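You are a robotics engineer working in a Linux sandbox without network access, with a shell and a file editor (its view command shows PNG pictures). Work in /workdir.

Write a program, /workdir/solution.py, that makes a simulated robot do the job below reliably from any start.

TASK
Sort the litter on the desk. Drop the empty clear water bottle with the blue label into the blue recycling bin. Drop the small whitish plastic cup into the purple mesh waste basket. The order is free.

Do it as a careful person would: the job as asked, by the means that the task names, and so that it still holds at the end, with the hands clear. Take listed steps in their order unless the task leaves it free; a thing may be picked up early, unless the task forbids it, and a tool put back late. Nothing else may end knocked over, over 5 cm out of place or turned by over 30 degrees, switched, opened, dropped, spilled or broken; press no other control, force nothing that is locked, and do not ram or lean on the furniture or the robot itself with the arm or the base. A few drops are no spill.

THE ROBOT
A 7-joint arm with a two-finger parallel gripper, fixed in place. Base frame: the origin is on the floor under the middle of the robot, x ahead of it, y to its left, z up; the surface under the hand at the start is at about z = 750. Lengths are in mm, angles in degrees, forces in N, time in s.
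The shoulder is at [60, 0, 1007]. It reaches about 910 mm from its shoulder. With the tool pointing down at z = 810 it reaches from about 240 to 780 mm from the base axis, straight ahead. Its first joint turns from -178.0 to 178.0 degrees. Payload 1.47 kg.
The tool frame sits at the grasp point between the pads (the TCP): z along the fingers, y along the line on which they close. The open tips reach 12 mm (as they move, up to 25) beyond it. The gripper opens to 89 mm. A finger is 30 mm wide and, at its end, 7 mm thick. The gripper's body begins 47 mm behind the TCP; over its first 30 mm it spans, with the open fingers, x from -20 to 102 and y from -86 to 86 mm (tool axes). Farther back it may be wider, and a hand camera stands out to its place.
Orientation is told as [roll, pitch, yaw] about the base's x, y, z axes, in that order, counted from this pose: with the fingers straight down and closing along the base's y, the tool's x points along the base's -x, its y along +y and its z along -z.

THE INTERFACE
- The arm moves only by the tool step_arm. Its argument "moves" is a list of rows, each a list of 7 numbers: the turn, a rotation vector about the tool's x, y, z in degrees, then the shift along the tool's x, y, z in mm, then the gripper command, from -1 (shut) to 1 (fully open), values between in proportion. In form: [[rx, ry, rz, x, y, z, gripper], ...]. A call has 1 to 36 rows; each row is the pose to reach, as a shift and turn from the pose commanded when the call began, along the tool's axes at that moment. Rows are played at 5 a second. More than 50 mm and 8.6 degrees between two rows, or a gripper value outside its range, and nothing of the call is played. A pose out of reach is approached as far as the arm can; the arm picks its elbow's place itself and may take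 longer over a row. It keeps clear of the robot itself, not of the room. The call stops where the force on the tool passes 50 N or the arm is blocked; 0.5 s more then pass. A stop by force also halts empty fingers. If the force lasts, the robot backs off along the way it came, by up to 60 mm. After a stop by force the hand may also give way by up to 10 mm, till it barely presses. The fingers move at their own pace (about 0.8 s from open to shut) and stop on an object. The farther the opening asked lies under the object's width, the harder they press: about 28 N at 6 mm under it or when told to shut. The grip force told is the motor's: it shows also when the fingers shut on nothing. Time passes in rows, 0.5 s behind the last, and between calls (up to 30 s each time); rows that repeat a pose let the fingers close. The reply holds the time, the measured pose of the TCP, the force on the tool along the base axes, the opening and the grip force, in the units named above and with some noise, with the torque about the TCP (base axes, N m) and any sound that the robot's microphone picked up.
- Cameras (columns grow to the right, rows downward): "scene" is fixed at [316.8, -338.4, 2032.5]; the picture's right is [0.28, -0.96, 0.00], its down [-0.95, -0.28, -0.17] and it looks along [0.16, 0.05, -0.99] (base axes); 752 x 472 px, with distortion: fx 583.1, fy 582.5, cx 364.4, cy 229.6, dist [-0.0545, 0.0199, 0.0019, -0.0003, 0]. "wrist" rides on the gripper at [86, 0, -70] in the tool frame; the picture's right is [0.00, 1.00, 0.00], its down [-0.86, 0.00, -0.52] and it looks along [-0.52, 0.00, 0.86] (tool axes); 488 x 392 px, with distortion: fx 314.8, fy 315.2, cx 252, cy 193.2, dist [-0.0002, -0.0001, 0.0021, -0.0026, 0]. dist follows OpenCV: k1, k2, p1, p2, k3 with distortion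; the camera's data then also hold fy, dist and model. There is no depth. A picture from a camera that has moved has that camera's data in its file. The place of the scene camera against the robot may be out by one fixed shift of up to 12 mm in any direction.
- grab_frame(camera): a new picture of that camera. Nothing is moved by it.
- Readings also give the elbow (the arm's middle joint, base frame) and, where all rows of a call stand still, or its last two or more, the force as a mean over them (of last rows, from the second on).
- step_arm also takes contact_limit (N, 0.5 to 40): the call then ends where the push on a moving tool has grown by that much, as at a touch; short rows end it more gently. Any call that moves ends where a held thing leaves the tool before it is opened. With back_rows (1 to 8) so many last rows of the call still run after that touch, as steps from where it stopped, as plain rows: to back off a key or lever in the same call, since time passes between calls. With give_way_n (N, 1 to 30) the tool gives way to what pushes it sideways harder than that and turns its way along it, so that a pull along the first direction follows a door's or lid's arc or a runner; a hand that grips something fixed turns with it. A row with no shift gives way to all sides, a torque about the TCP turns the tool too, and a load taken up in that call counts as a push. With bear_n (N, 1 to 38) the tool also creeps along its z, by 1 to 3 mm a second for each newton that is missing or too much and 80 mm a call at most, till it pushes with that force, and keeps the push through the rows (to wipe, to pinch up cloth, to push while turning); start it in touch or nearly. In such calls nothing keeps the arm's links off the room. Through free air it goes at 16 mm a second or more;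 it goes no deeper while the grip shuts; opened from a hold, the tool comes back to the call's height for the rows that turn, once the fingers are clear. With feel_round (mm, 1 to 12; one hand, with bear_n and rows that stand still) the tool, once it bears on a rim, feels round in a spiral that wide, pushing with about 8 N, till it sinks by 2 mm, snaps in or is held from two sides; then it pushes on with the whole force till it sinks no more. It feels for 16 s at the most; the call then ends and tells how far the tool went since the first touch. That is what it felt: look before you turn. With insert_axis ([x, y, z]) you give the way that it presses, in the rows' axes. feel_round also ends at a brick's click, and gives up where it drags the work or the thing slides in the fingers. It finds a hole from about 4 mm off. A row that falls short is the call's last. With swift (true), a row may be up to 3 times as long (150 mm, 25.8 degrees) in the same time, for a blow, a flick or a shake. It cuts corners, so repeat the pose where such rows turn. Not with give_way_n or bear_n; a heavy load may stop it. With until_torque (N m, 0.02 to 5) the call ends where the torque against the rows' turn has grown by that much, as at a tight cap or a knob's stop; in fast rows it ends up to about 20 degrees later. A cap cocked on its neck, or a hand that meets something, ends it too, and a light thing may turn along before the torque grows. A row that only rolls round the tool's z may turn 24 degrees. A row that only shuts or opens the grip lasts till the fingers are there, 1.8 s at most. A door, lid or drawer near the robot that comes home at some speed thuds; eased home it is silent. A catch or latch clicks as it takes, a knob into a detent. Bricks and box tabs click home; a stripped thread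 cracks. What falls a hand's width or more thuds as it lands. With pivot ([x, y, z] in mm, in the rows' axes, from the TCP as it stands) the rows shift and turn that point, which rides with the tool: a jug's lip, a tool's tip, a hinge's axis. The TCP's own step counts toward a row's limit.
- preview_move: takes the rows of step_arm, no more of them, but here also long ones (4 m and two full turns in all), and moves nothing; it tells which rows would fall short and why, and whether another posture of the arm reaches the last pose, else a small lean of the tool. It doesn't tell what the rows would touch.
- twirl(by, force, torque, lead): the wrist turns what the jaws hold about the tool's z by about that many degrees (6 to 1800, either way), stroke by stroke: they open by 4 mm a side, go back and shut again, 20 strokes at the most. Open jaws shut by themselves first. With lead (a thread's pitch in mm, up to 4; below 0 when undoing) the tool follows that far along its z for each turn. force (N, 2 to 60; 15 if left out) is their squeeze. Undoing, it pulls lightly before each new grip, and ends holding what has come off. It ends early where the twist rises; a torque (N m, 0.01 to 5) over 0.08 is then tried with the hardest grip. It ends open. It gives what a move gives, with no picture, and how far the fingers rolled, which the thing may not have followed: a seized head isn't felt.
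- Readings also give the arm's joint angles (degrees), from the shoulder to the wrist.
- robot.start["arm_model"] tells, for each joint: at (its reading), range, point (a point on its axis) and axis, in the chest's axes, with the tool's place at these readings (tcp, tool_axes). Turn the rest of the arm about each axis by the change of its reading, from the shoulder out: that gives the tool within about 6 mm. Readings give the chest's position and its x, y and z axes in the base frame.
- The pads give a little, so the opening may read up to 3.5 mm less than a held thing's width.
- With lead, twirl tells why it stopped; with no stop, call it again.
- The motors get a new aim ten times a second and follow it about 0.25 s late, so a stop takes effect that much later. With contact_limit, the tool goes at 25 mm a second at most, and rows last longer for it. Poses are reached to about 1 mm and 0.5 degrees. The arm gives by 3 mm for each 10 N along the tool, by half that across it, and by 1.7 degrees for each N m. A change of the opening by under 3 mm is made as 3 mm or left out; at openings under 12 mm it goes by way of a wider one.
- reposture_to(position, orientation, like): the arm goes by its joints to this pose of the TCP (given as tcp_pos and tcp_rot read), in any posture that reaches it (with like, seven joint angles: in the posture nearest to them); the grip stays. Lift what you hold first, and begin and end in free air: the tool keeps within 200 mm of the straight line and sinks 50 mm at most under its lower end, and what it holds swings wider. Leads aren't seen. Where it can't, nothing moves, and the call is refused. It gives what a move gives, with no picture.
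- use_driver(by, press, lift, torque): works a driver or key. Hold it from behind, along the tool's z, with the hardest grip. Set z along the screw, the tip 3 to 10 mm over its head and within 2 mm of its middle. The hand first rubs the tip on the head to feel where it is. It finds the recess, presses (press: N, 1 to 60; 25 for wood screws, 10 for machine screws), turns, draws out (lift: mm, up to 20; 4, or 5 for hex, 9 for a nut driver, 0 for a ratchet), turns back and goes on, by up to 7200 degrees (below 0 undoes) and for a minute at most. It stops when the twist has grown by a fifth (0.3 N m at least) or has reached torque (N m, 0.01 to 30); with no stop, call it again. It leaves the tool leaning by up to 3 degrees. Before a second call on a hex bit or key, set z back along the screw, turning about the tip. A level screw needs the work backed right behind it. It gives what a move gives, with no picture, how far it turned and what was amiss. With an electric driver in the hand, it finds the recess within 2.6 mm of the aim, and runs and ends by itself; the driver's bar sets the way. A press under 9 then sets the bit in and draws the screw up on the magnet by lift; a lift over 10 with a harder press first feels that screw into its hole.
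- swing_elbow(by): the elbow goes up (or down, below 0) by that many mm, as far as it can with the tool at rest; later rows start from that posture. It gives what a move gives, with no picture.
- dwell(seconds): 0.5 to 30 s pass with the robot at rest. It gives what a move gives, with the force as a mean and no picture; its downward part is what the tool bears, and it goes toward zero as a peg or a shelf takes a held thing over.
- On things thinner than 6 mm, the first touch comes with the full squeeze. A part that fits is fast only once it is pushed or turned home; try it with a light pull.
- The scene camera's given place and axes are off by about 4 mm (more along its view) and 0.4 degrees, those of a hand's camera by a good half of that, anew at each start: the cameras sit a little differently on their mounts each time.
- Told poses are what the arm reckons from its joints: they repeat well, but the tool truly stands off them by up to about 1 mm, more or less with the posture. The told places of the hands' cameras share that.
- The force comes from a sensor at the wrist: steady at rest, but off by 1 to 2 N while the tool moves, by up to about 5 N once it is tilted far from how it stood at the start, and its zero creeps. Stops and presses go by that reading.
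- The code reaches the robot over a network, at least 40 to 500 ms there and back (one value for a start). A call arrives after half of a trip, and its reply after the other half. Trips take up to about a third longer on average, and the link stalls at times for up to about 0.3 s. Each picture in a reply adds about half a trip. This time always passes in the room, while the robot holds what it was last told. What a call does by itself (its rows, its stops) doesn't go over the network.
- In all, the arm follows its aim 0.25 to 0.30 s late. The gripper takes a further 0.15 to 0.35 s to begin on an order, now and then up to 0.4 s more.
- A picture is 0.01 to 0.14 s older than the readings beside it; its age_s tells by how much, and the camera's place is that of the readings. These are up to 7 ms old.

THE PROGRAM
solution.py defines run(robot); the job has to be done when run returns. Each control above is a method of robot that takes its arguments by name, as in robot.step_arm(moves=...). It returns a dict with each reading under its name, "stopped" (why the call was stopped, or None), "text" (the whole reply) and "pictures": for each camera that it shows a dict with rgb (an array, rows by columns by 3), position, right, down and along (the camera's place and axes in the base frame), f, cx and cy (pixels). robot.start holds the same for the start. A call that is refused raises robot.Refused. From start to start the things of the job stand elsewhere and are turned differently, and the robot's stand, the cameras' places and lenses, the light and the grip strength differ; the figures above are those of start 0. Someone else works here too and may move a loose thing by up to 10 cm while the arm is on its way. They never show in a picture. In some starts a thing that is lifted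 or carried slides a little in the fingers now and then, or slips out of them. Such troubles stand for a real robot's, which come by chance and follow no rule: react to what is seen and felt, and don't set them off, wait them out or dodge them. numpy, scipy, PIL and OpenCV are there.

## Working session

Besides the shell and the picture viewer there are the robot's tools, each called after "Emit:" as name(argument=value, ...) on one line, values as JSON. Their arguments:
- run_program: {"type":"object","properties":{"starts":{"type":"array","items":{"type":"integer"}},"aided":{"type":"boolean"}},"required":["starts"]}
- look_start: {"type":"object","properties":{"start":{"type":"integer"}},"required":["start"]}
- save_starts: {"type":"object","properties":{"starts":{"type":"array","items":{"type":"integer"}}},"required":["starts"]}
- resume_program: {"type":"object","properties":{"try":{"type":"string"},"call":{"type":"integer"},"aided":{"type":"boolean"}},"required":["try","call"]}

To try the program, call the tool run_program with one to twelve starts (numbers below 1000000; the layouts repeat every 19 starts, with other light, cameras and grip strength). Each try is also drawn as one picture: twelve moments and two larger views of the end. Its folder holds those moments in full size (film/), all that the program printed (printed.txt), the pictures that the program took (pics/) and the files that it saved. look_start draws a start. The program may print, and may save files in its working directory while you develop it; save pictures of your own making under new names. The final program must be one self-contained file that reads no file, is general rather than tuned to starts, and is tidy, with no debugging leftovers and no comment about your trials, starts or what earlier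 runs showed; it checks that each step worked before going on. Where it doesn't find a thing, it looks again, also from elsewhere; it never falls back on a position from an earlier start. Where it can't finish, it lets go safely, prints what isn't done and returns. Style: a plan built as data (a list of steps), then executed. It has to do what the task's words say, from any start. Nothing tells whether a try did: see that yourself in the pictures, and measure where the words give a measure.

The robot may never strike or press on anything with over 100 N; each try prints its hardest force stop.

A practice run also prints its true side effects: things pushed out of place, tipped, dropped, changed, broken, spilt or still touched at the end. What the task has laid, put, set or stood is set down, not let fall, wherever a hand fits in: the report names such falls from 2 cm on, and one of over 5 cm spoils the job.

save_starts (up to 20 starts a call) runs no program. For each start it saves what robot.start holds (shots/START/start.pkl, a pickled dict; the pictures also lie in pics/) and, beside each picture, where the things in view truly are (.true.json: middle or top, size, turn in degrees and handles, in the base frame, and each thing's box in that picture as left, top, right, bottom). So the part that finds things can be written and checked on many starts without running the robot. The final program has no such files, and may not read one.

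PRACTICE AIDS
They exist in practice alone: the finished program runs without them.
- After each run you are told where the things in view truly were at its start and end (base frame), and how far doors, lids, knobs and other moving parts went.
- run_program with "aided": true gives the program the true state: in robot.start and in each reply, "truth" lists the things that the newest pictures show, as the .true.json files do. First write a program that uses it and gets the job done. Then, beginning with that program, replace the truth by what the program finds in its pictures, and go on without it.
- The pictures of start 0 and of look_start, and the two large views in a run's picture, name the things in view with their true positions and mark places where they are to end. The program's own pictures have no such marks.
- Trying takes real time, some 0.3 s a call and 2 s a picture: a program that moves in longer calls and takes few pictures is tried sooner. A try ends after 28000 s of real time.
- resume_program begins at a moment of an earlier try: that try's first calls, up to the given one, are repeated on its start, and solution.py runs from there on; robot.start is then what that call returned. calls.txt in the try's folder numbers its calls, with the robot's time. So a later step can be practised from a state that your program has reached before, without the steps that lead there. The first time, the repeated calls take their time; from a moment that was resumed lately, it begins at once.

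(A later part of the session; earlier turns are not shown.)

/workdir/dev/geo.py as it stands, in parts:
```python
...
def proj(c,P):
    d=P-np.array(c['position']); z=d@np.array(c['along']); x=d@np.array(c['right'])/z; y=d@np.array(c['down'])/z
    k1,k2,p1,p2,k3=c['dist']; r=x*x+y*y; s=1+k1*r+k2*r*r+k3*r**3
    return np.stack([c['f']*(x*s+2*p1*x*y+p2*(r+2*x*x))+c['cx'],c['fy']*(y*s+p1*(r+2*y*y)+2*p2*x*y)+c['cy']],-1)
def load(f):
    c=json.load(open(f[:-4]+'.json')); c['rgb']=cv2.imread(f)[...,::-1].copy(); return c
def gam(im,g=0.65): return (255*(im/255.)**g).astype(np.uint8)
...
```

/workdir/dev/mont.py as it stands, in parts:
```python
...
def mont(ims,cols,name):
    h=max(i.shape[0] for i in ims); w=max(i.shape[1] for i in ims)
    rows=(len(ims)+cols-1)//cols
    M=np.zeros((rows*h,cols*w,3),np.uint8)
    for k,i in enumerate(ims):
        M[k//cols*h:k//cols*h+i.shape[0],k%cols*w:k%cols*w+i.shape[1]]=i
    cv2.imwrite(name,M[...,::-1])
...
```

```bash
cd /workdir; ls; ls dev; ls runs | head -80; cat dev/a1.py
```

```text
dev
pics
runs
shots
solution.py
start0
a1.py
base.py
exp2.py
geo.py
m_scene_0.png
m_scene_12.png
m_scene_18.png
m_scene_6.png
m_wrist_0.png
m_wrist_12.png
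mont.py
show.py
t.py
v.png
002_start0
003_start0
004_start0
004_start1
004_start12
004_start3
004_start6
004_start7
005_start0
005_start10
005_start15
005_start2
005_start8
005_start9
006_start1
006_start11
006_start12
006_start13
006_start14
006_start16
006_start2
006_start3
006_start4
006_start5
006_start6
006_start7
007_start1
007_start18
007_start20
007_start22
007_start3
007_start37
007_start39
007_start41
008_start22
008_start25
008_start3
008_start41
008_start6
008_start60
from dataclasses import dataclass
import cv2, pickle
import numpy as np
from scipy.spatial.transform import Rotation

DESK = 750.0
UP = np.array([0.0, 0.0, 1.0])
SHOULDER = np.array([60.0, 0.0, 1007.0])
FULL_OPEN = 89.0
LOG = open('log.txt', 'w')
def log(*a): print(*a, file=LOG, flush=True)

@dataclass(frozen=True)
class Kind:
    name: str
    profile: tuple
CUP = Kind('plastic cup', ((-40, 22), (40, 33)))
BOTTLE = Kind('empty water bottle', ((-110, 31.5), (62, 31.5), (95, 15), (114, 15)))
BIN = Kind('recycling bin', ((-135, 100), (0, 120), (135, 120)))
BASKET = Kind('waste basket', ((-121.5, 78), (121.5, 111)))
@dataclass
class Body:
    kind: Kind
    centre: np.ndarray
    axis: np.ndarray
    def distance(self, pts, hollow=False):
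        d = pts - self.centre; s = d @ self.axis
        r = np.linalg.norm(d - s[:, None] * self.axis, axis=1)
        ss, rr = np.array(self.kind.profile).T
        side = r - np.interp(s, ss, rr)
        if hollow: side = np.abs(side + 5) - 5
        end = np.maximum(s - ss[-1], ss[0] - s)
        return np.hypot(np.maximum(side, 0), np.maximum(end, 0)) + np.minimum(np.maximum(side, end), 0)

def azimuth(p): return np.degrees(np.arctan2(p[1] - SHOULDER[1], p[0] - SHOULDER[0]))
def radial(p):
    a = np.radians(azimuth(p)); return np.array([np.cos(a), np.sin(a), 0])
def frame(pose):
    return Rotation.from_euler('ZYZ', [azimuth(pose), -pose[3], pose[4]], degrees=True).as_matrix() @ np.diag([1., -1, -1])
def wrist(pose):
    l = np.radians(pose[3]); u = radial(pose)
    return pose[:3] - 247 * (np.sin(l) * u - np.cos(l) * UP) - 76 * (np.cos(l) * u + np.sin(l) * UP)
def stretch(pose): return np.linalg.norm(wrist(pose) - SHOULDER)
def least_lean(p, lo=0, lim=620):
    for l in range(int(lo), 86):
        if stretch(np.array([*p[:3], l, 0])) < lim: return l
    return 85
def box(x, y, z, step=20):
    g = [np.linspace(a, b, int(np.ceil((b - a) / step)) + 1) for a, b in (x, y, z)]
    return np.stack(np.meshgrid(*g), -1).reshape(-1, 3)
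HAND = np.vstack([box((-15, 15), (44, 54), (-25, 18)), box((-15, 15), (-54, -44), (-25, 18)), box((-15, 15), (44, 70), (-47, -25)), box((-15, 15), (-70, -44), (-47, -25)),
                  box((-22, 22), (-86, 86), (-110, -47)), box((-40, 40), (-60, 60), (-150, -85)), box((40, 115), (-28, 28), (-150, -50))])
def clearance(pose, bodies, hollow=None):
    R = frame(pose); W = wrist(pose); d = W - SHOULDER; n = np.linalg.norm(d)
    a = (298**2 - 351**2 + n * n) / (2 * n); h = np.sqrt(max(298**2 - a * a, 0))
    u = radial(pose); perp = (UP * (d @ u) - u * d[2]) / n
    E = SHOULDER + a * d / n + h * perp
    P6 = pose[:3] - 247 * R[:, 2]; P7 = pose[:3] - 150 * R[:, 2]
    pts = np.vstack([pose[:3] + HAND @ R.T, np.linspace(P7, P6, 4), np.linspace(P6, W, 3), np.linspace(W, E, 10)])
    rad = np.r_[np.zeros(len(HAND)), [45] * 4, [55] * 3, np.linspace(65, 95, 10)]
    return min((b.distance(pts, b is hollow) - rad).min() for b in bodies)
def polar(r, az, z, lean, spin=0):
    return np.array([SHOULDER[0] + r * np.cos(np.radians(az)), r * np.sin(np.radians(az)), z, lean, spin])
class Slipped(Exception): pass
class Arm:
    def __init__(s, robot): s.robot = robot; s.reading = robot.start; s.opening = FULL_OPEN; s.shots = []; s.n = 0
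    def measured(s):
        return np.array(s.reading['tcp_pos']), Rotation.from_euler('xyz', s.reading['tcp_rot'], degrees=True).as_matrix() @ np.diag([-1., 1, -1])
    def note(s, tag, rep):
        s.reading = rep; s.n += 1
        extra = [l for l in rep['text'].split('\n') if l.split(':')[0] not in ('clock','tcp_pos','tcp_rot','contact_force','torque','gripper_width','finger_force','joint angles','elbow','chest position','chest axes','mean force',"joints allow a turn about the tool's z of")]
        log(s.n, tag, rep['clock'], rep['tcp_pos'], 'J', np.round(rep['joint angles']).astype(int).tolist(), 'F', rep['contact_force'], 'w', rep['gripper_width'], 'f', rep['finger_force'], extra)
    def home(s, pose):
        rpy = Rotation.from_matrix(frame(pose) @ np.diag([-1., 1, -1])).as_euler('xyz', degrees=True)
        s.note('home', s.robot.reposture_to(position=pose[:3].tolist(), orientation=rpy.tolist(), like=[azimuth(pose), -10, 0, 90, 0, 70, 0])); s.pose = pose
    def move(s, *goals, step=45, tag='move', **kw):
        path = []; a = s.pose
        for b in goals:
            b = np.array(b, float)
            n = int(max(1, np.ceil(np.linalg.norm(b[:3] - a[:3]) / step), np.ceil((abs(b[3] - a[3]) + abs(b[4] - a[4]) + abs(azimuth(a) - azimuth(b))) / 7)))
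            path += list(np.linspace(a, b, n + 1)[1:]); a = b
        while path:
            p, R = s.measured(); part = path[:36]
            rows = [[*Rotation.from_matrix(R.T @ frame(q)).as_rotvec(degrees=True), *(R.T @ (q[:3] - p)), 2 * s.opening / FULL_OPEN - 1] for q in part]
            s.note(tag, s.robot.step_arm(moves=np.array(rows).tolist(), **kw))
            k = len(part) - 1
            if s.reading['stopped']:
                p, R = s.measured(); k = int(np.argmin([np.linalg.norm(q[:3] - p) + 100 * np.abs(frame(q) - R).sum() for q in part]))
                s.pose = part[k]
                if 'left the tool' not in s.reading['stopped']: return
                s.look('event'); s.note('dwell', s.robot.dwell(seconds=1)); s.look('event')
                if s.reading['finger_force'] < 1: raise Slipped()
                log('STILL HELD'); path = path[k:]
            else:
                s.pose = part[k]; path = path[36:]
    def grip(s, w):
        s.opening = w; s.note('grip %.1f' % w, s.robot.step_arm(moves=[[0, 0, 0, 0, 0, 0, 2 * w / FULL_OPEN - 1]]))
    def look(s, tag, cam='wrist'):
        r = s.robot.grab_frame(camera=cam); s.n += 1
        for t in r['truth']: s.T[t['name']] = t
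        s.shots.append(dict(tag=tag, cam=cam, pic=r['pictures'][cam], T=dict(s.T), seen=[t['name'] for t in r['truth']], width=s.reading['gripper_width'], pose=s.pose, n=s.n))
        log(s.n, '  look', tag, *[(s.T[k]['centre'], s.T[k]['yaw'], s.T[k]['tilt']) for k in (CUP.name, BOTTLE.name)])
    def body(s, kind):
        t = s.T[kind.name]; ax = UP
        if t['tilt'] > 45: ax = np.array([-np.sin(np.radians(t['yaw'])), np.cos(np.radians(t['yaw'])), 0])
        return Body(kind, np.array(t['centre']), ax)
def at(pose, z): return np.array([pose[0], pose[1], z, pose[3], pose[4]])
def run(robot):
    a = Arm(robot); a.T = {t['name']: t for t in robot.start['truth']}
    try: job(a)
    finally: pickle.dump(a.shots, open('shots.pkl', 'wb'))
def job(a):
    a.home(polar(420, -45, 1300, 35)); a.look('high')
    for az in (-10, 25): a.move(polar(420, az, 1300, 35)); a.look('high')
    for az in (35, 0, -35): a.move(polar(370, az, 1150, 25)); a.look('low')
    for kind, box_ in ((CUP, BASKET), (BOTTLE, BIN)):
        for attempt in range(4):
            try:
                if dispose(a, kind, box_): break
            except Slipped:
                log('SLIPPED'); a.look('slipped'); a.grip(FULL_OPEN); a.move(at(a.pose, max(1150, a.pose[2])) if stretch(at(a.pose, 1150)) < 630 else [*a.pose[:2], 1150, least_lean([*a.pose[:2], 1150]), a.pose[4]])
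                a.look('slipped'); a.look('slipped', 'scene')
                if a.T[CUP.name]['tilt'] > 20 and kind is CUP or a.T[kind.name]['centre'][2] < 700: break
    a.move(polar(420, 0, 1300, 35))
def dispose(a, kind, box_):
    b = a.body(kind); others = [a.body(k) for k in (BIN, BASKET, BOTTLE, CUP) if k is not kind]
    if kind is CUP:
        g = np.array([*b.centre[:2], 819, 0, 0.])
        cs = [(min(30, min(clearance(np.array([*g[:2], z, 0, sp]), others) for z in (819, 870, 920, 970))) - abs(sp) / 60, sp) for sp in range(-165, 166, 15)]
        g[4] = max(cs)[1]; log('cup clearance', max(cs)); hs = (1000, 880)
    else:
        c = b.centre + 5 * b.axis
        g = np.array([*c[:2], 783, 0, (np.degrees(np.arctan2(-b.axis[1], -b.axis[0])) - azimuth(c) + 90) % 180 - 90])
        g[3] = least_lean(g, lim=635); log('bottle clearance', clearance(g, others), g); hs = (980, 860)
    if kind is BOTTLE and clearance(g, others) < 70: log('SKIP'); return True
    top = at(g, 1120); top[3] = least_lean(top)
    a.move(top); a.look('top')
    for z in hs:
        q = at(g, z); q[3] = max(g[3], least_lean(q, lim=635))
        a.move(q); a.look('near%d' % z)
        if np.linalg.norm(a.body(kind).centre - b.centre) > 3:
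            log('MOVED'); a.move(top); a.look('top'); return False
    a.move(g, step=20, contact_limit=4); a.look('at')
    for w in ((68, 62) if kind is CUP else (65, 56)): a.grip(w)
    q = at(g, g[2] + 50); q[3] = max(g[3], least_lean(q, lim=635))
    a.move(q, step=15, tag='lift'); a.look('held')
    t = a.body(box_); z = 1120 if kind is CUP else 1160
    top = at(g, z); top[3] = least_lean(top)
    a.move(top, step=30, tag='raise')
    over = np.array([*t.centre[:2], z, 0, 0]); over[3] = least_lean(over, 35 if kind is CUP else 55 + g[3])
    via = (top + over) / 2; via[3] = max(via[3], least_lean(via))
    a.move(via, over, step=30, tag='carry'); a.look('over')
    low = over
    while clearance(at(over, low[2] - 10), [t], t) > 15 and low[2] > 990: low = at(over, low[2] - 10)
    a.move(low, step=20, tag='lower'); a.look('low_over')
    a.grip(FULL_OPEN); a.move(at(over, 1160)); a.look('after')
    return True
```

```bash
cd /workdir; cat dev/geo.py dev/mont.py dev/show.py; cat dev/t.py; cat dev/exp2.py
```

```text
import pickle,json,numpy as np,cv2,sys,glob
sys.path.insert(0,'dev')
from mont import mont
def proj(c,P):
    d=P-np.array(c['position']); z=d@np.array(c['along']); x=d@np.array(c['right'])/z; y=d@np.array(c['down'])/z
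    k1,k2,p1,p2,k3=c['dist']; r=x*x+y*y; s=1+k1*r+k2*r*r+k3*r**3
    return np.stack([c['f']*(x*s+2*p1*x*y+p2*(r+2*x*x))+c['cx'],c['fy']*(y*s+p1*(r+2*y*y)+2*p2*x*y)+c['cy']],-1)
def load(f):
    c=json.load(open(f[:-4]+'.json')); c['rgb']=cv2.imread(f)[...,::-1].copy(); return c
def gam(im,g=0.65): return (255*(im/255.)**g).astype(np.uint8)
def rect(c,z,x0,x1,y0,y1,s=1.):
    X,Y=np.meshgrid(np.arange(x1,x0,-s),np.arange(y1,y0,-s),indexing='ij')
    uv=proj(c,np.stack([X,Y,0*X+z],-1)).astype(np.float32)
    return cv2.remap(np.ascontiguousarray(c['rgb']),uv[...,0],uv[...,1],cv2.INTER_CUBIC)
def circ(im,c,p,r,sc,ax=(0,0,1),col=(255,255,0)):
    ax=np.array(ax,float); u=np.cross(ax,[0.3,0.5,0.8]); u/=np.linalg.norm(u); v=np.cross(ax,u)
    t=np.linspace(0,2*np.pi,40)[:,None]
    for q in (proj(c,np.array(p)+r*(np.cos(t)*u+np.sin(t)*v))+.5)*sc-.5: cv2.circle(im,(int(round(q[0])),int(round(q[1]))),1,col,-1)
import pickle,sys,cv2,numpy as np
def mont(ims,cols,name):
    h=max(i.shape[0] for i in ims); w=max(i.shape[1] for i in ims)
    rows=(len(ims)+cols-1)//cols
    M=np.zeros((rows*h,cols*w,3),np.uint8)
    for k,i in enumerate(ims):
        M[k//cols*h:k//cols*h+i.shape[0],k%cols*w:k%cols*w+i.shape[1]]=i
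    cv2.imwrite(name,M[...,::-1])
if __name__=='__main__':
    for cam,cols,n in (('scene',2,6),('wrist',4,12)):
        ims=[]
        for s in range(19):
            d=pickle.load(open(f'shots/{s}/start.pkl','rb'))
            im=np.array(d['pictures'][cam]['rgb']).copy()
            cv2.putText(im,str(s),(5,25),0,0.9,(255,255,0),2)
            ims.append(im)
        for k in range(0,19,n):
            mont(ims[k:k+n],cols,f'dev/m_{cam}_{k}.png')
import sys,glob,cv2,numpy as np
sys.path.insert(0,'dev')
from mont import mont
def gam(im,g=0.7): return (255*(im/255.)**g).astype(np.uint8)
if __name__=='__main__':
    cols=int(sys.argv[1]); sc=float(sys.argv[2]); ims=[]
    for f in sys.argv[3:]:
        im=gam(cv2.imread(f)[...,::-1]); im=cv2.resize(im,None,fx=sc,fy=sc,interpolation=cv2.INTER_AREA if sc<1 else cv2.INTER_CUBIC)
        p=f.split('/'); cv2.putText(im,p[-3][-9:]+' '+p[-1][:5],(3,14),0,0.45,(255,255,0),1); ims.append(im)
    mont(ims,cols,'dev/v.png')
from geo import *
from scipy.spatial.transform import Rotation as Rot
def fk(m,q):
    R=np.eye(3); t=np.array([0,0,1007.]); P=[];A=[]
    for p,a,d in zip(np.array(m['point']),np.array(m['axis']),np.radians(np.array(q)-m['at'])):
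        P.append(R@p+t);A.append(R@a); Q=Rot.from_rotvec(a*d).as_matrix(); t=t+R@(p-Q@p); R=R@Q
    return np.array(P),np.array(A),R@m['tcp']+t,R@np.array(m['tool_axes']).T
ims=[]
for s in (3,4,13,8,1,16,17,0):
    d=pickle.load(open(f'shots/{s}/start.pkl','rb')); c=d['pictures']['scene']; m=d['arm_model']
    P,A,p,R=fk(m,m['at']); W=P[4]
    S=[(W-t*A[4],48) for t in (330,280,230,180)]+[(P[3],60)]
    S+=[(W-t*A[4]+y*A[5],r) for t,y,r in ((140,-25,42),(105,-55,36),(70,-75,33),(35,-82,33),(0,-75,40),(0,-35,42))]
    S+=[(W,46)]+[(p-t*R[:,2],44) for t in (150,200,250)]
    sc=2.0; im=cv2.resize(gam(np.array(c['rgb'])),None,fx=sc,fy=sc)
    for q,r in S:
        uv=proj(c,q)*sc; z=(q-c['position'])@c['along']; cv2.circle(im,tuple(int(v) for v in uv),int(r*c['f']/z*sc),(255,255,0),1)
    for B,col in ((((70,112),(-22,22),(-105,-62)),(255,0,0)),(((-65,-35),(-22,22),(-120,-80)),(0,255,0)),(((-20,20),(-86,86),(-110,-47)),(0,255,255))):
        C=np.array([[x,y,z] for x in B[0] for y in B[1] for z in B[2]]); U=(proj(c,p+C@R.T)*sc).astype(int)
        for i in range(8):
            for j in (1,2,4): cv2.line(im,tuple(U[i]),tuple(U[i^j]),col,1)
    u,v=(proj(c,W*0.45+p*.55)*sc).astype(int); u=np.clip(u-200,0,im.shape[1]-400); v=np.clip(v-200,0,im.shape[0]-400)
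    ims.append(im[v:v+400,u:u+400])
mont(ims,4,'dev/v.png')
from dataclasses import dataclass
import cv2, pickle
import numpy as np
from scipy.spatial.transform import Rotation

DESK = 750.0
UP = np.array([0.0, 0.0, 1.0])
SHOULDER = np.array([60.0, 0.0, 1007.0])
FULL_OPEN = 89.0
LOG = open('log.txt', 'w')
def log(*a): print(*a, file=LOG, flush=True)

@dataclass(frozen=True)
class Kind:
    name: str
    profile: tuple
CUP = Kind('plastic cup', ((-40, 22), (40, 33)))
BOTTLE = Kind('empty water bottle', ((-110, 31.5), (62, 31.5), (95, 15), (114, 15)))
BIN = Kind('recycling bin', ((-135, 100), (0, 120), (135, 120)))
BASKET = Kind('waste basket', ((-121.5, 78), (121.5, 111)))
@dataclass
class Body:
    kind: Kind
    centre: np.ndarray
    axis: np.ndarray
    def distance(self, pts, hollow=False):
        d = pts - self.centre; s = d @ self.axis
        r = np.linalg.norm(d - s[:, None] * self.axis, axis=1)
        ss, rr = np.array(self.kind.profile).T
        side = r - np.interp(s, ss, rr)
        if hollow: side = np.abs(side + 5) - 5
        end = np.maximum(s - ss[-1], ss[0] - s)
        return np.hypot(np.maximum(side, 0), np.maximum(end, 0)) + np.minimum(np.maximum(side, end), 0)

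def azimuth(p): return np.degrees(np.arctan2(p[1] - SHOULDER[1], p[0] - SHOULDER[0]))
def radial(p):
    a = np.radians(azimuth(p)); return np.array([np.cos(a), np.sin(a), 0])
def frame(pose):
    return Rotation.from_euler('ZYZ', [azimuth(pose), -pose[3], pose[4]], degrees=True).as_matrix() @ np.diag([1., -1, -1])
def wrist(pose):
    l = np.radians(pose[3]); u = radial(pose)
    return pose[:3] - 247 * (np.sin(l) * u - np.cos(l) * UP) - 76 * (np.cos(l) * u + np.sin(l) * UP)
def stretch(pose): return np.linalg.norm(wrist(pose) - SHOULDER)
def least_lean(p, lo=0, lim=620):
    for l in range(int(lo), 86):
        if stretch(np.array([*p[:3], l, 0])) < lim: return l
    return 85
def box(x, y, z, step=20):
    g = [np.linspace(a, b, int(np.ceil((b - a) / step)) + 1) for a, b in (x, y, z)]
    return np.stack(np.meshgrid(*g), -1).reshape(-1, 3)
HAND = np.vstack([box((-15, 15), (44, 54), (-25, 18)), box((-15, 15), (-54, -44), (-25, 18)), box((-15, 15), (44, 70), (-47, -25)), box((-15, 15), (-70, -44), (-47, -25)),
                  box((-22, 22), (-86, 86), (-110, -47)), box((-40, 40), (-60, 60), (-150, -85)), box((40, 115), (-28, 28), (-150, -50))])
def clearance(pose, bodies, hollow=None):
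    R = frame(pose); W = wrist(pose); d = W - SHOULDER; n = np.linalg.norm(d)
    a = (298**2 - 351**2 + n * n) / (2 * n); h = np.sqrt(max(298**2 - a * a, 0))
    u = radial(pose); perp = (UP * (d @ u) - u * d[2]) / n
    E = SHOULDER + a * d / n + h * perp
    P6 = pose[:3] - 247 * R[:, 2]; P7 = pose[:3] - 150 * R[:, 2]
    pts = np.vstack([pose[:3] + HAND @ R.T, np.linspace(P7, P6, 4), np.linspace(P6, W, 3), np.linspace(W, E, 10)])
    rad = np.r_[np.zeros(len(HAND)), [45] * 4, [55] * 3, np.linspace(65, 95, 10)]
    return min((b.distance(pts, b is hollow) - rad).min() for b in bodies)
def polar(r, az, z, lean, spin=0):
    return np.array([SHOULDER[0] + r * np.cos(np.radians(az)), r * np.sin(np.radians(az)), z, lean, spin])
class Slipped(Exception): pass
class Arm:
    def __init__(s, robot): s.robot = robot; s.reading = robot.start; s.opening = FULL_OPEN; s.shots = []; s.n = 0
    def measured(s):
        return np.array(s.reading['tcp_pos']), Rotation.from_euler('xyz', s.reading['tcp_rot'], degrees=True).as_matrix() @ np.diag([-1., 1, -1])
    def note(s, tag, rep):
        s.reading = rep; s.n += 1
        extra = [l for l in rep['text'].split('\n') if l.split(':')[0] not in ('clock','tcp_pos','tcp_rot','contact_force','torque','gripper_width','finger_force','joint angles','elbow','chest position','chest axes','mean force',"joints allow a turn about the tool's z of")]
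        log(s.n, tag, rep['clock'], rep['tcp_pos'], 'J', np.round(rep['joint angles']).astype(int).tolist(), 'F', rep['contact_force'], 'w', rep['gripper_width'], 'f', rep['finger_force'], extra)
    def home(s, pose):
        rpy = Rotation.from_matrix(frame(pose) @ np.diag([-1., 1, -1])).as_euler('xyz', degrees=True)
        s.note('home', s.robot.reposture_to(position=pose[:3].tolist(), orientation=rpy.tolist(), like=[azimuth(pose), -10, 0, 90, 0, 70, 0])); s.pose = pose
    def move(s, *goals, step=45, tag='move', **kw):
        path = []; a = s.pose
        for b in goals:
            b = np.array(b, float)
            n = int(max(1, np.ceil(np.linalg.norm(b[:3] - a[:3]) / step), np.ceil((abs(b[3] - a[3]) + abs(b[4] - a[4]) + abs(azimuth(a) - azimuth(b))) / 7)))
            path += list(np.linspace(a, b, n + 1)[1:]); a = b
        while path:
            p, R = s.measured(); part = path[:36]
            rows = [[*Rotation.from_matrix(R.T @ frame(q)).as_rotvec(degrees=True), *(R.T @ (q[:3] - p)), 2 * s.opening / FULL_OPEN - 1] for q in part]
            s.note(tag, s.robot.step_arm(moves=np.array(rows).tolist(), **kw))
            k = len(part) - 1
            if s.reading['stopped']:
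                p, R = s.measured(); k = int(np.argmin([np.linalg.norm(q[:3] - p) + 100 * np.abs(frame(q) - R).sum() for q in part]))
                s.pose = part[k]
                if 'left the tool' not in s.reading['stopped']: return
                return
                log('STILL HELD'); path = path[k:]
            else:
                s.pose = part[k]; path = path[36:]
    def grip(s, w):
        s.opening = w; s.note('grip %.1f' % w, s.robot.step_arm(moves=[[0, 0, 0, 0, 0, 0, 2 * w / FULL_OPEN - 1]]))
    def look(s, tag, cam='wrist'):
        r = s.robot.grab_frame(camera=cam); s.n += 1
        for t in r['truth']: s.T[t['name']] = t
        s.shots.append(dict(tag=tag, cam=cam, pic=r['pictures'][cam], T=dict(s.T), seen=[t['name'] for t in r['truth']], width=s.reading['gripper_width'], pose=s.pose, n=s.n))
        log(s.n, '  look', tag, *[(s.T[k]['centre'], s.T[k]['yaw'], s.T[k]['tilt']) for k in (CUP.name, BOTTLE.name)])
    def body(s, kind):
        t = s.T[kind.name]; ax = UP
        if t['tilt'] > 45: ax = np.array([-np.sin(np.radians(t['yaw'])), np.cos(np.radians(t['yaw'])), 0])
        return Body(kind, np.array(t['centre']), ax)
def at(pose, z): return np.array([pose[0], pose[1], z, pose[3], pose[4]])
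def run(robot):
    a = Arm(robot); a.T = {t['name']: t for t in robot.start['truth']}
    try: job(a)
    finally: pickle.dump(a.shots, open('shots.pkl', 'wb'))


def job(a):
    rng = np.random.default_rng(int(abs(a.reading['pictures']['scene']['position'][0]) * 10))
    def cup():
        t = [t for t in a.reading['truth'] if t['name'] == CUP.name][0]; return np.array(t['centre']), t
    for az in (-45, -20, 40):
        try: a.home(polar(420, az, 1300, 35)); break
        except a.robot.Refused as e: log('refused', az, e)
    a.move(polar(370, 15, 1150, 25)); a.look('x'); c = a.body(CUP).centre
    a.move([*c[:2], 1000, 0, 0], [*c[:2], 880, 0, 0]); a.note('d', a.robot.dwell(seconds=3)); a.look('x')
    width = 65.3; G = lambda w: 2 * w / FULL_OPEN - 1; home = cup()[0]
    for k in range(90):
        v = int(rng.integers(5)); z, rise, lean = [(820, 0, 0), (815, 1.5, 0), (810, 3.5, 0), (833, 0, 0), (820, 0, 22)][v]
        c, t = cup(); off = rng.uniform(-1.5, 1.5, 2); g = np.array([*(c[:2] + off), z, lean, rng.uniform(-30, 30) * (lean == 0)])
        g[:3] += radial(g) * np.tan(np.radians(lean)) * (830 - z)
        if k == 0: a.move(at(g, 880))
        a.move(g, step=20); rs = []; w = width - 3
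        a.grip(width + 4); a.opening = w
        p, R = a.measured()
        a.note('close', a.robot.step_arm(moves=[[0, 0, 0, *(R.T @ UP * rise * i), G(w)] for i in range(1, 7)])); rs.append(a.reading)
        p, R = a.measured()
        a.note('up', a.robot.step_arm(moves=[[0, 0, 0, *(R.T @ UP * h), G(w)] for h in (5, 15, 15)])); rs.append(a.reading); zc = cup()[0][2]
        q = g.copy(); q[2] = a.measured()[0][2] - (zc - 790) + 3; q[:2] += np.clip(home[:2] - c[:2], -1, 1)
        a.pose = at(g, a.measured()[0][2]); a.move(q, step=20); rs.append(a.reading)
        a.grip(80); rs.append(a.reading)
        ev = [('crack' in r['text'], bool(r['stopped']), r['finger_force'] > 7.5) for r in rs]
        r = rs[1]; est = r['gripper_width'] + r['finger_force'] / 3.3 if zc > 797 else width - 3
        log('TRIAL', v, 'width %.1f est %.1f' % (width, est), 'off', off.round(1), 'w', [r['gripper_width'] for r in rs[:3]], 'f', [r['finger_force'] for r in rs[:3]], 'Fz', rs[0]['contact_force'][2], 'zc', zc, 'EVENT' if np.any(ev) else '', np.argwhere(ev).tolist())
        width = min(65.3, 0.5 * width + 0.5 * est)
        if width < 57 or cup()[1]['tilt'] > 5: break
    a.grip(89); a.move(at(g, 950))
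```

```bash
cd /workdir; cat > dev/ds.py <<'E'
from geo import *
def shots(run):
    return pickle.load(open(f'runs/{run}/shots.pkl','rb'))
RUNS=[f'005_start{s}' for s in (0,2,8,9,10,15)]+[f'006_start{s}' for s in (1,2,3,4,5,6,7,11,12,13,14,16)]
def sheet(items,cols,sc=1.0,g=0.7,name='dev/v.png'):
    ims=[]
    for lab,im in items:
        im=cv2.resize(gam(np.array(im),g),None,fx=sc,fy=sc,interpolation=cv2.INTER_AREA if sc<1 else cv2.INTER_CUBIC)
        cv2.putText(im,lab,(3,14),0,0.45,(255,255,0),1); ims.append(im)
    mont(ims,cols,name)
E
cat > dev/x.py <<'E'
from ds import *
S=shots('005_start8')
print([(s['tag']) for s in S])
sheet([(s['tag'],s['pic']['rgb']) for s in S[:16]],4)
E
python3 dev/x.py
```

```text
['high', 'high', 'high', 'low', 'low', 'low', 'top', 'near1000', 'near880', 'at', 'held', 'over', 'over', 'low_over', 'after', 'top', 'near980', 'near860', 'at', 'held', 'over', 'over', 'low_over', 'after', 'end']
```

View /workdir/dev/v.png

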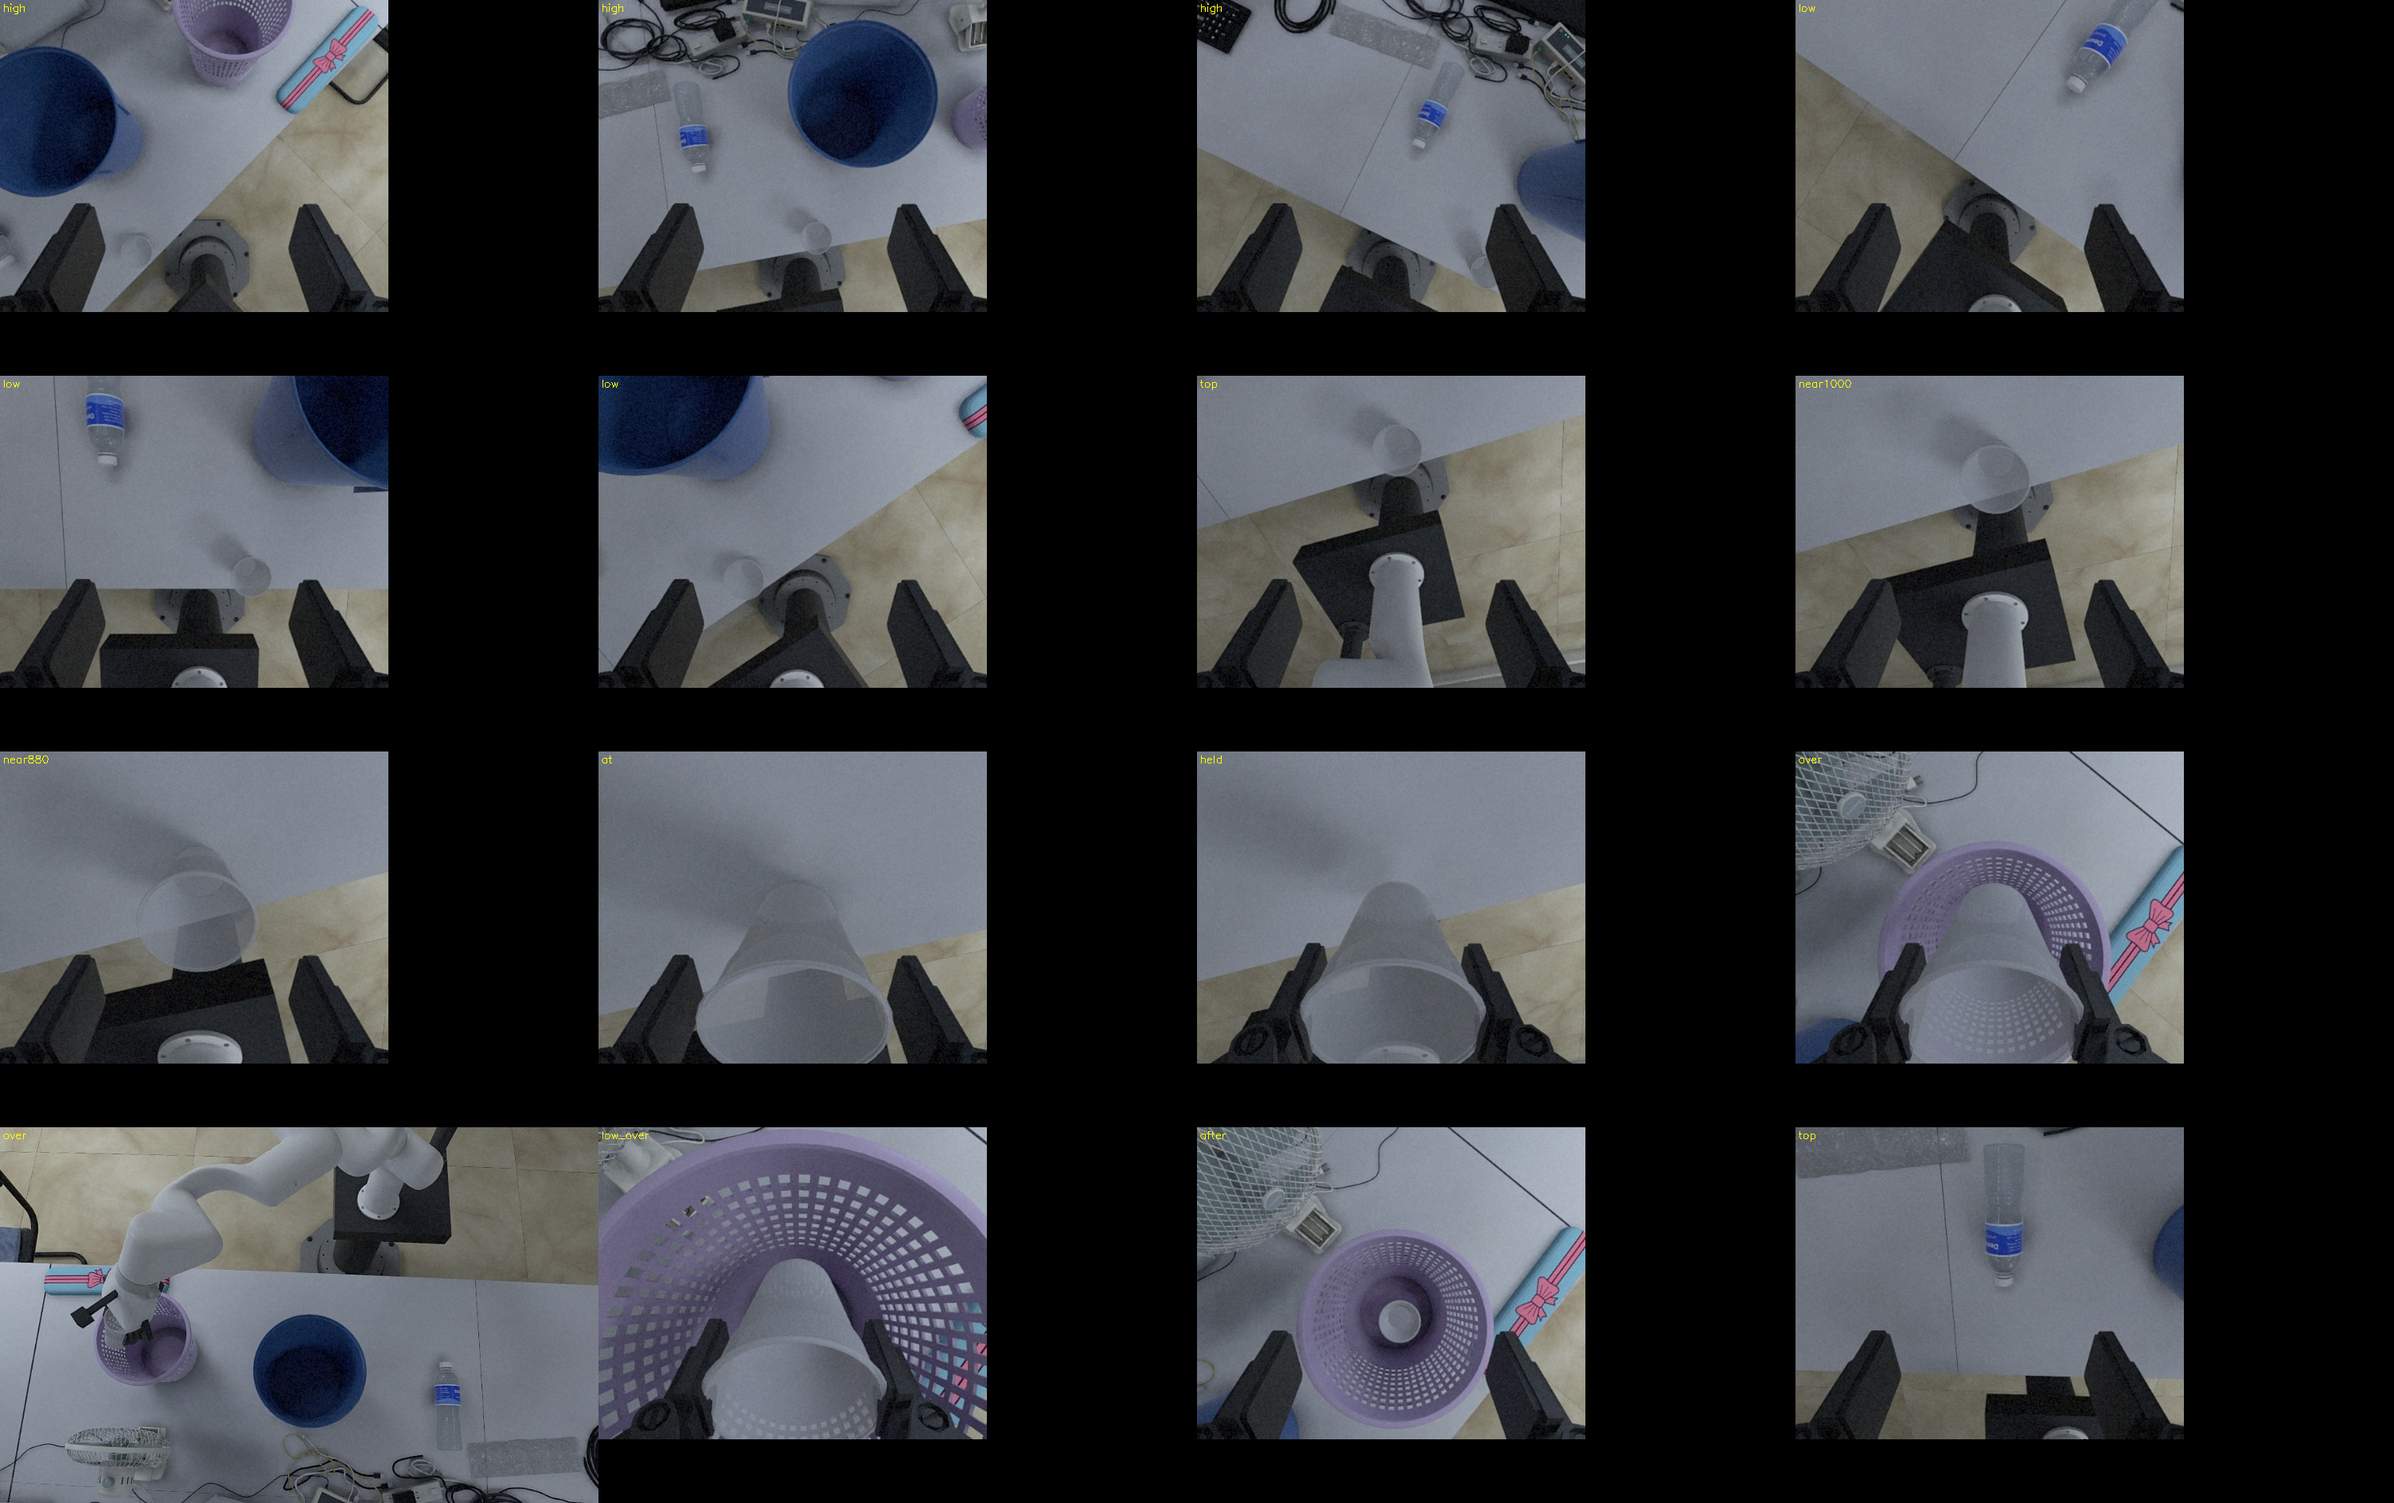

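```bash
cd /workdir; cat > dev/x.py <<'E'
from ds import *
it=[]
for r in RUNS:
    S=shots(r)
    for tag in ('near1000','near880'):
        ss=[s for s in S if s['tag']==tag]
        if not ss: continue
        s=ss[-1]; c=s['pic']; p=np.array(s['T']['plastic cup']['centre'])+[0,0,20]
        u,v=proj(c,p); z=(p-c['position'])@c['along']; h=70*c['f']/z
        im=cv2.getRectSubPix(np.array(c['rgb']),(int(2*h),int(2*h)),(float(u),float(v)))
        im=cv2.resize(im,(260,260),interpolation=cv2.INTER_CUBIC).astype(float)
        m=np.median(im); im=np.clip((im/m-1)*300+150,0,255).astype(np.uint8)
        it.append((r[9:]+tag,im))
sheet(it,6,g=1)
E
python3 dev/x.py
```

```text
(no output)
```

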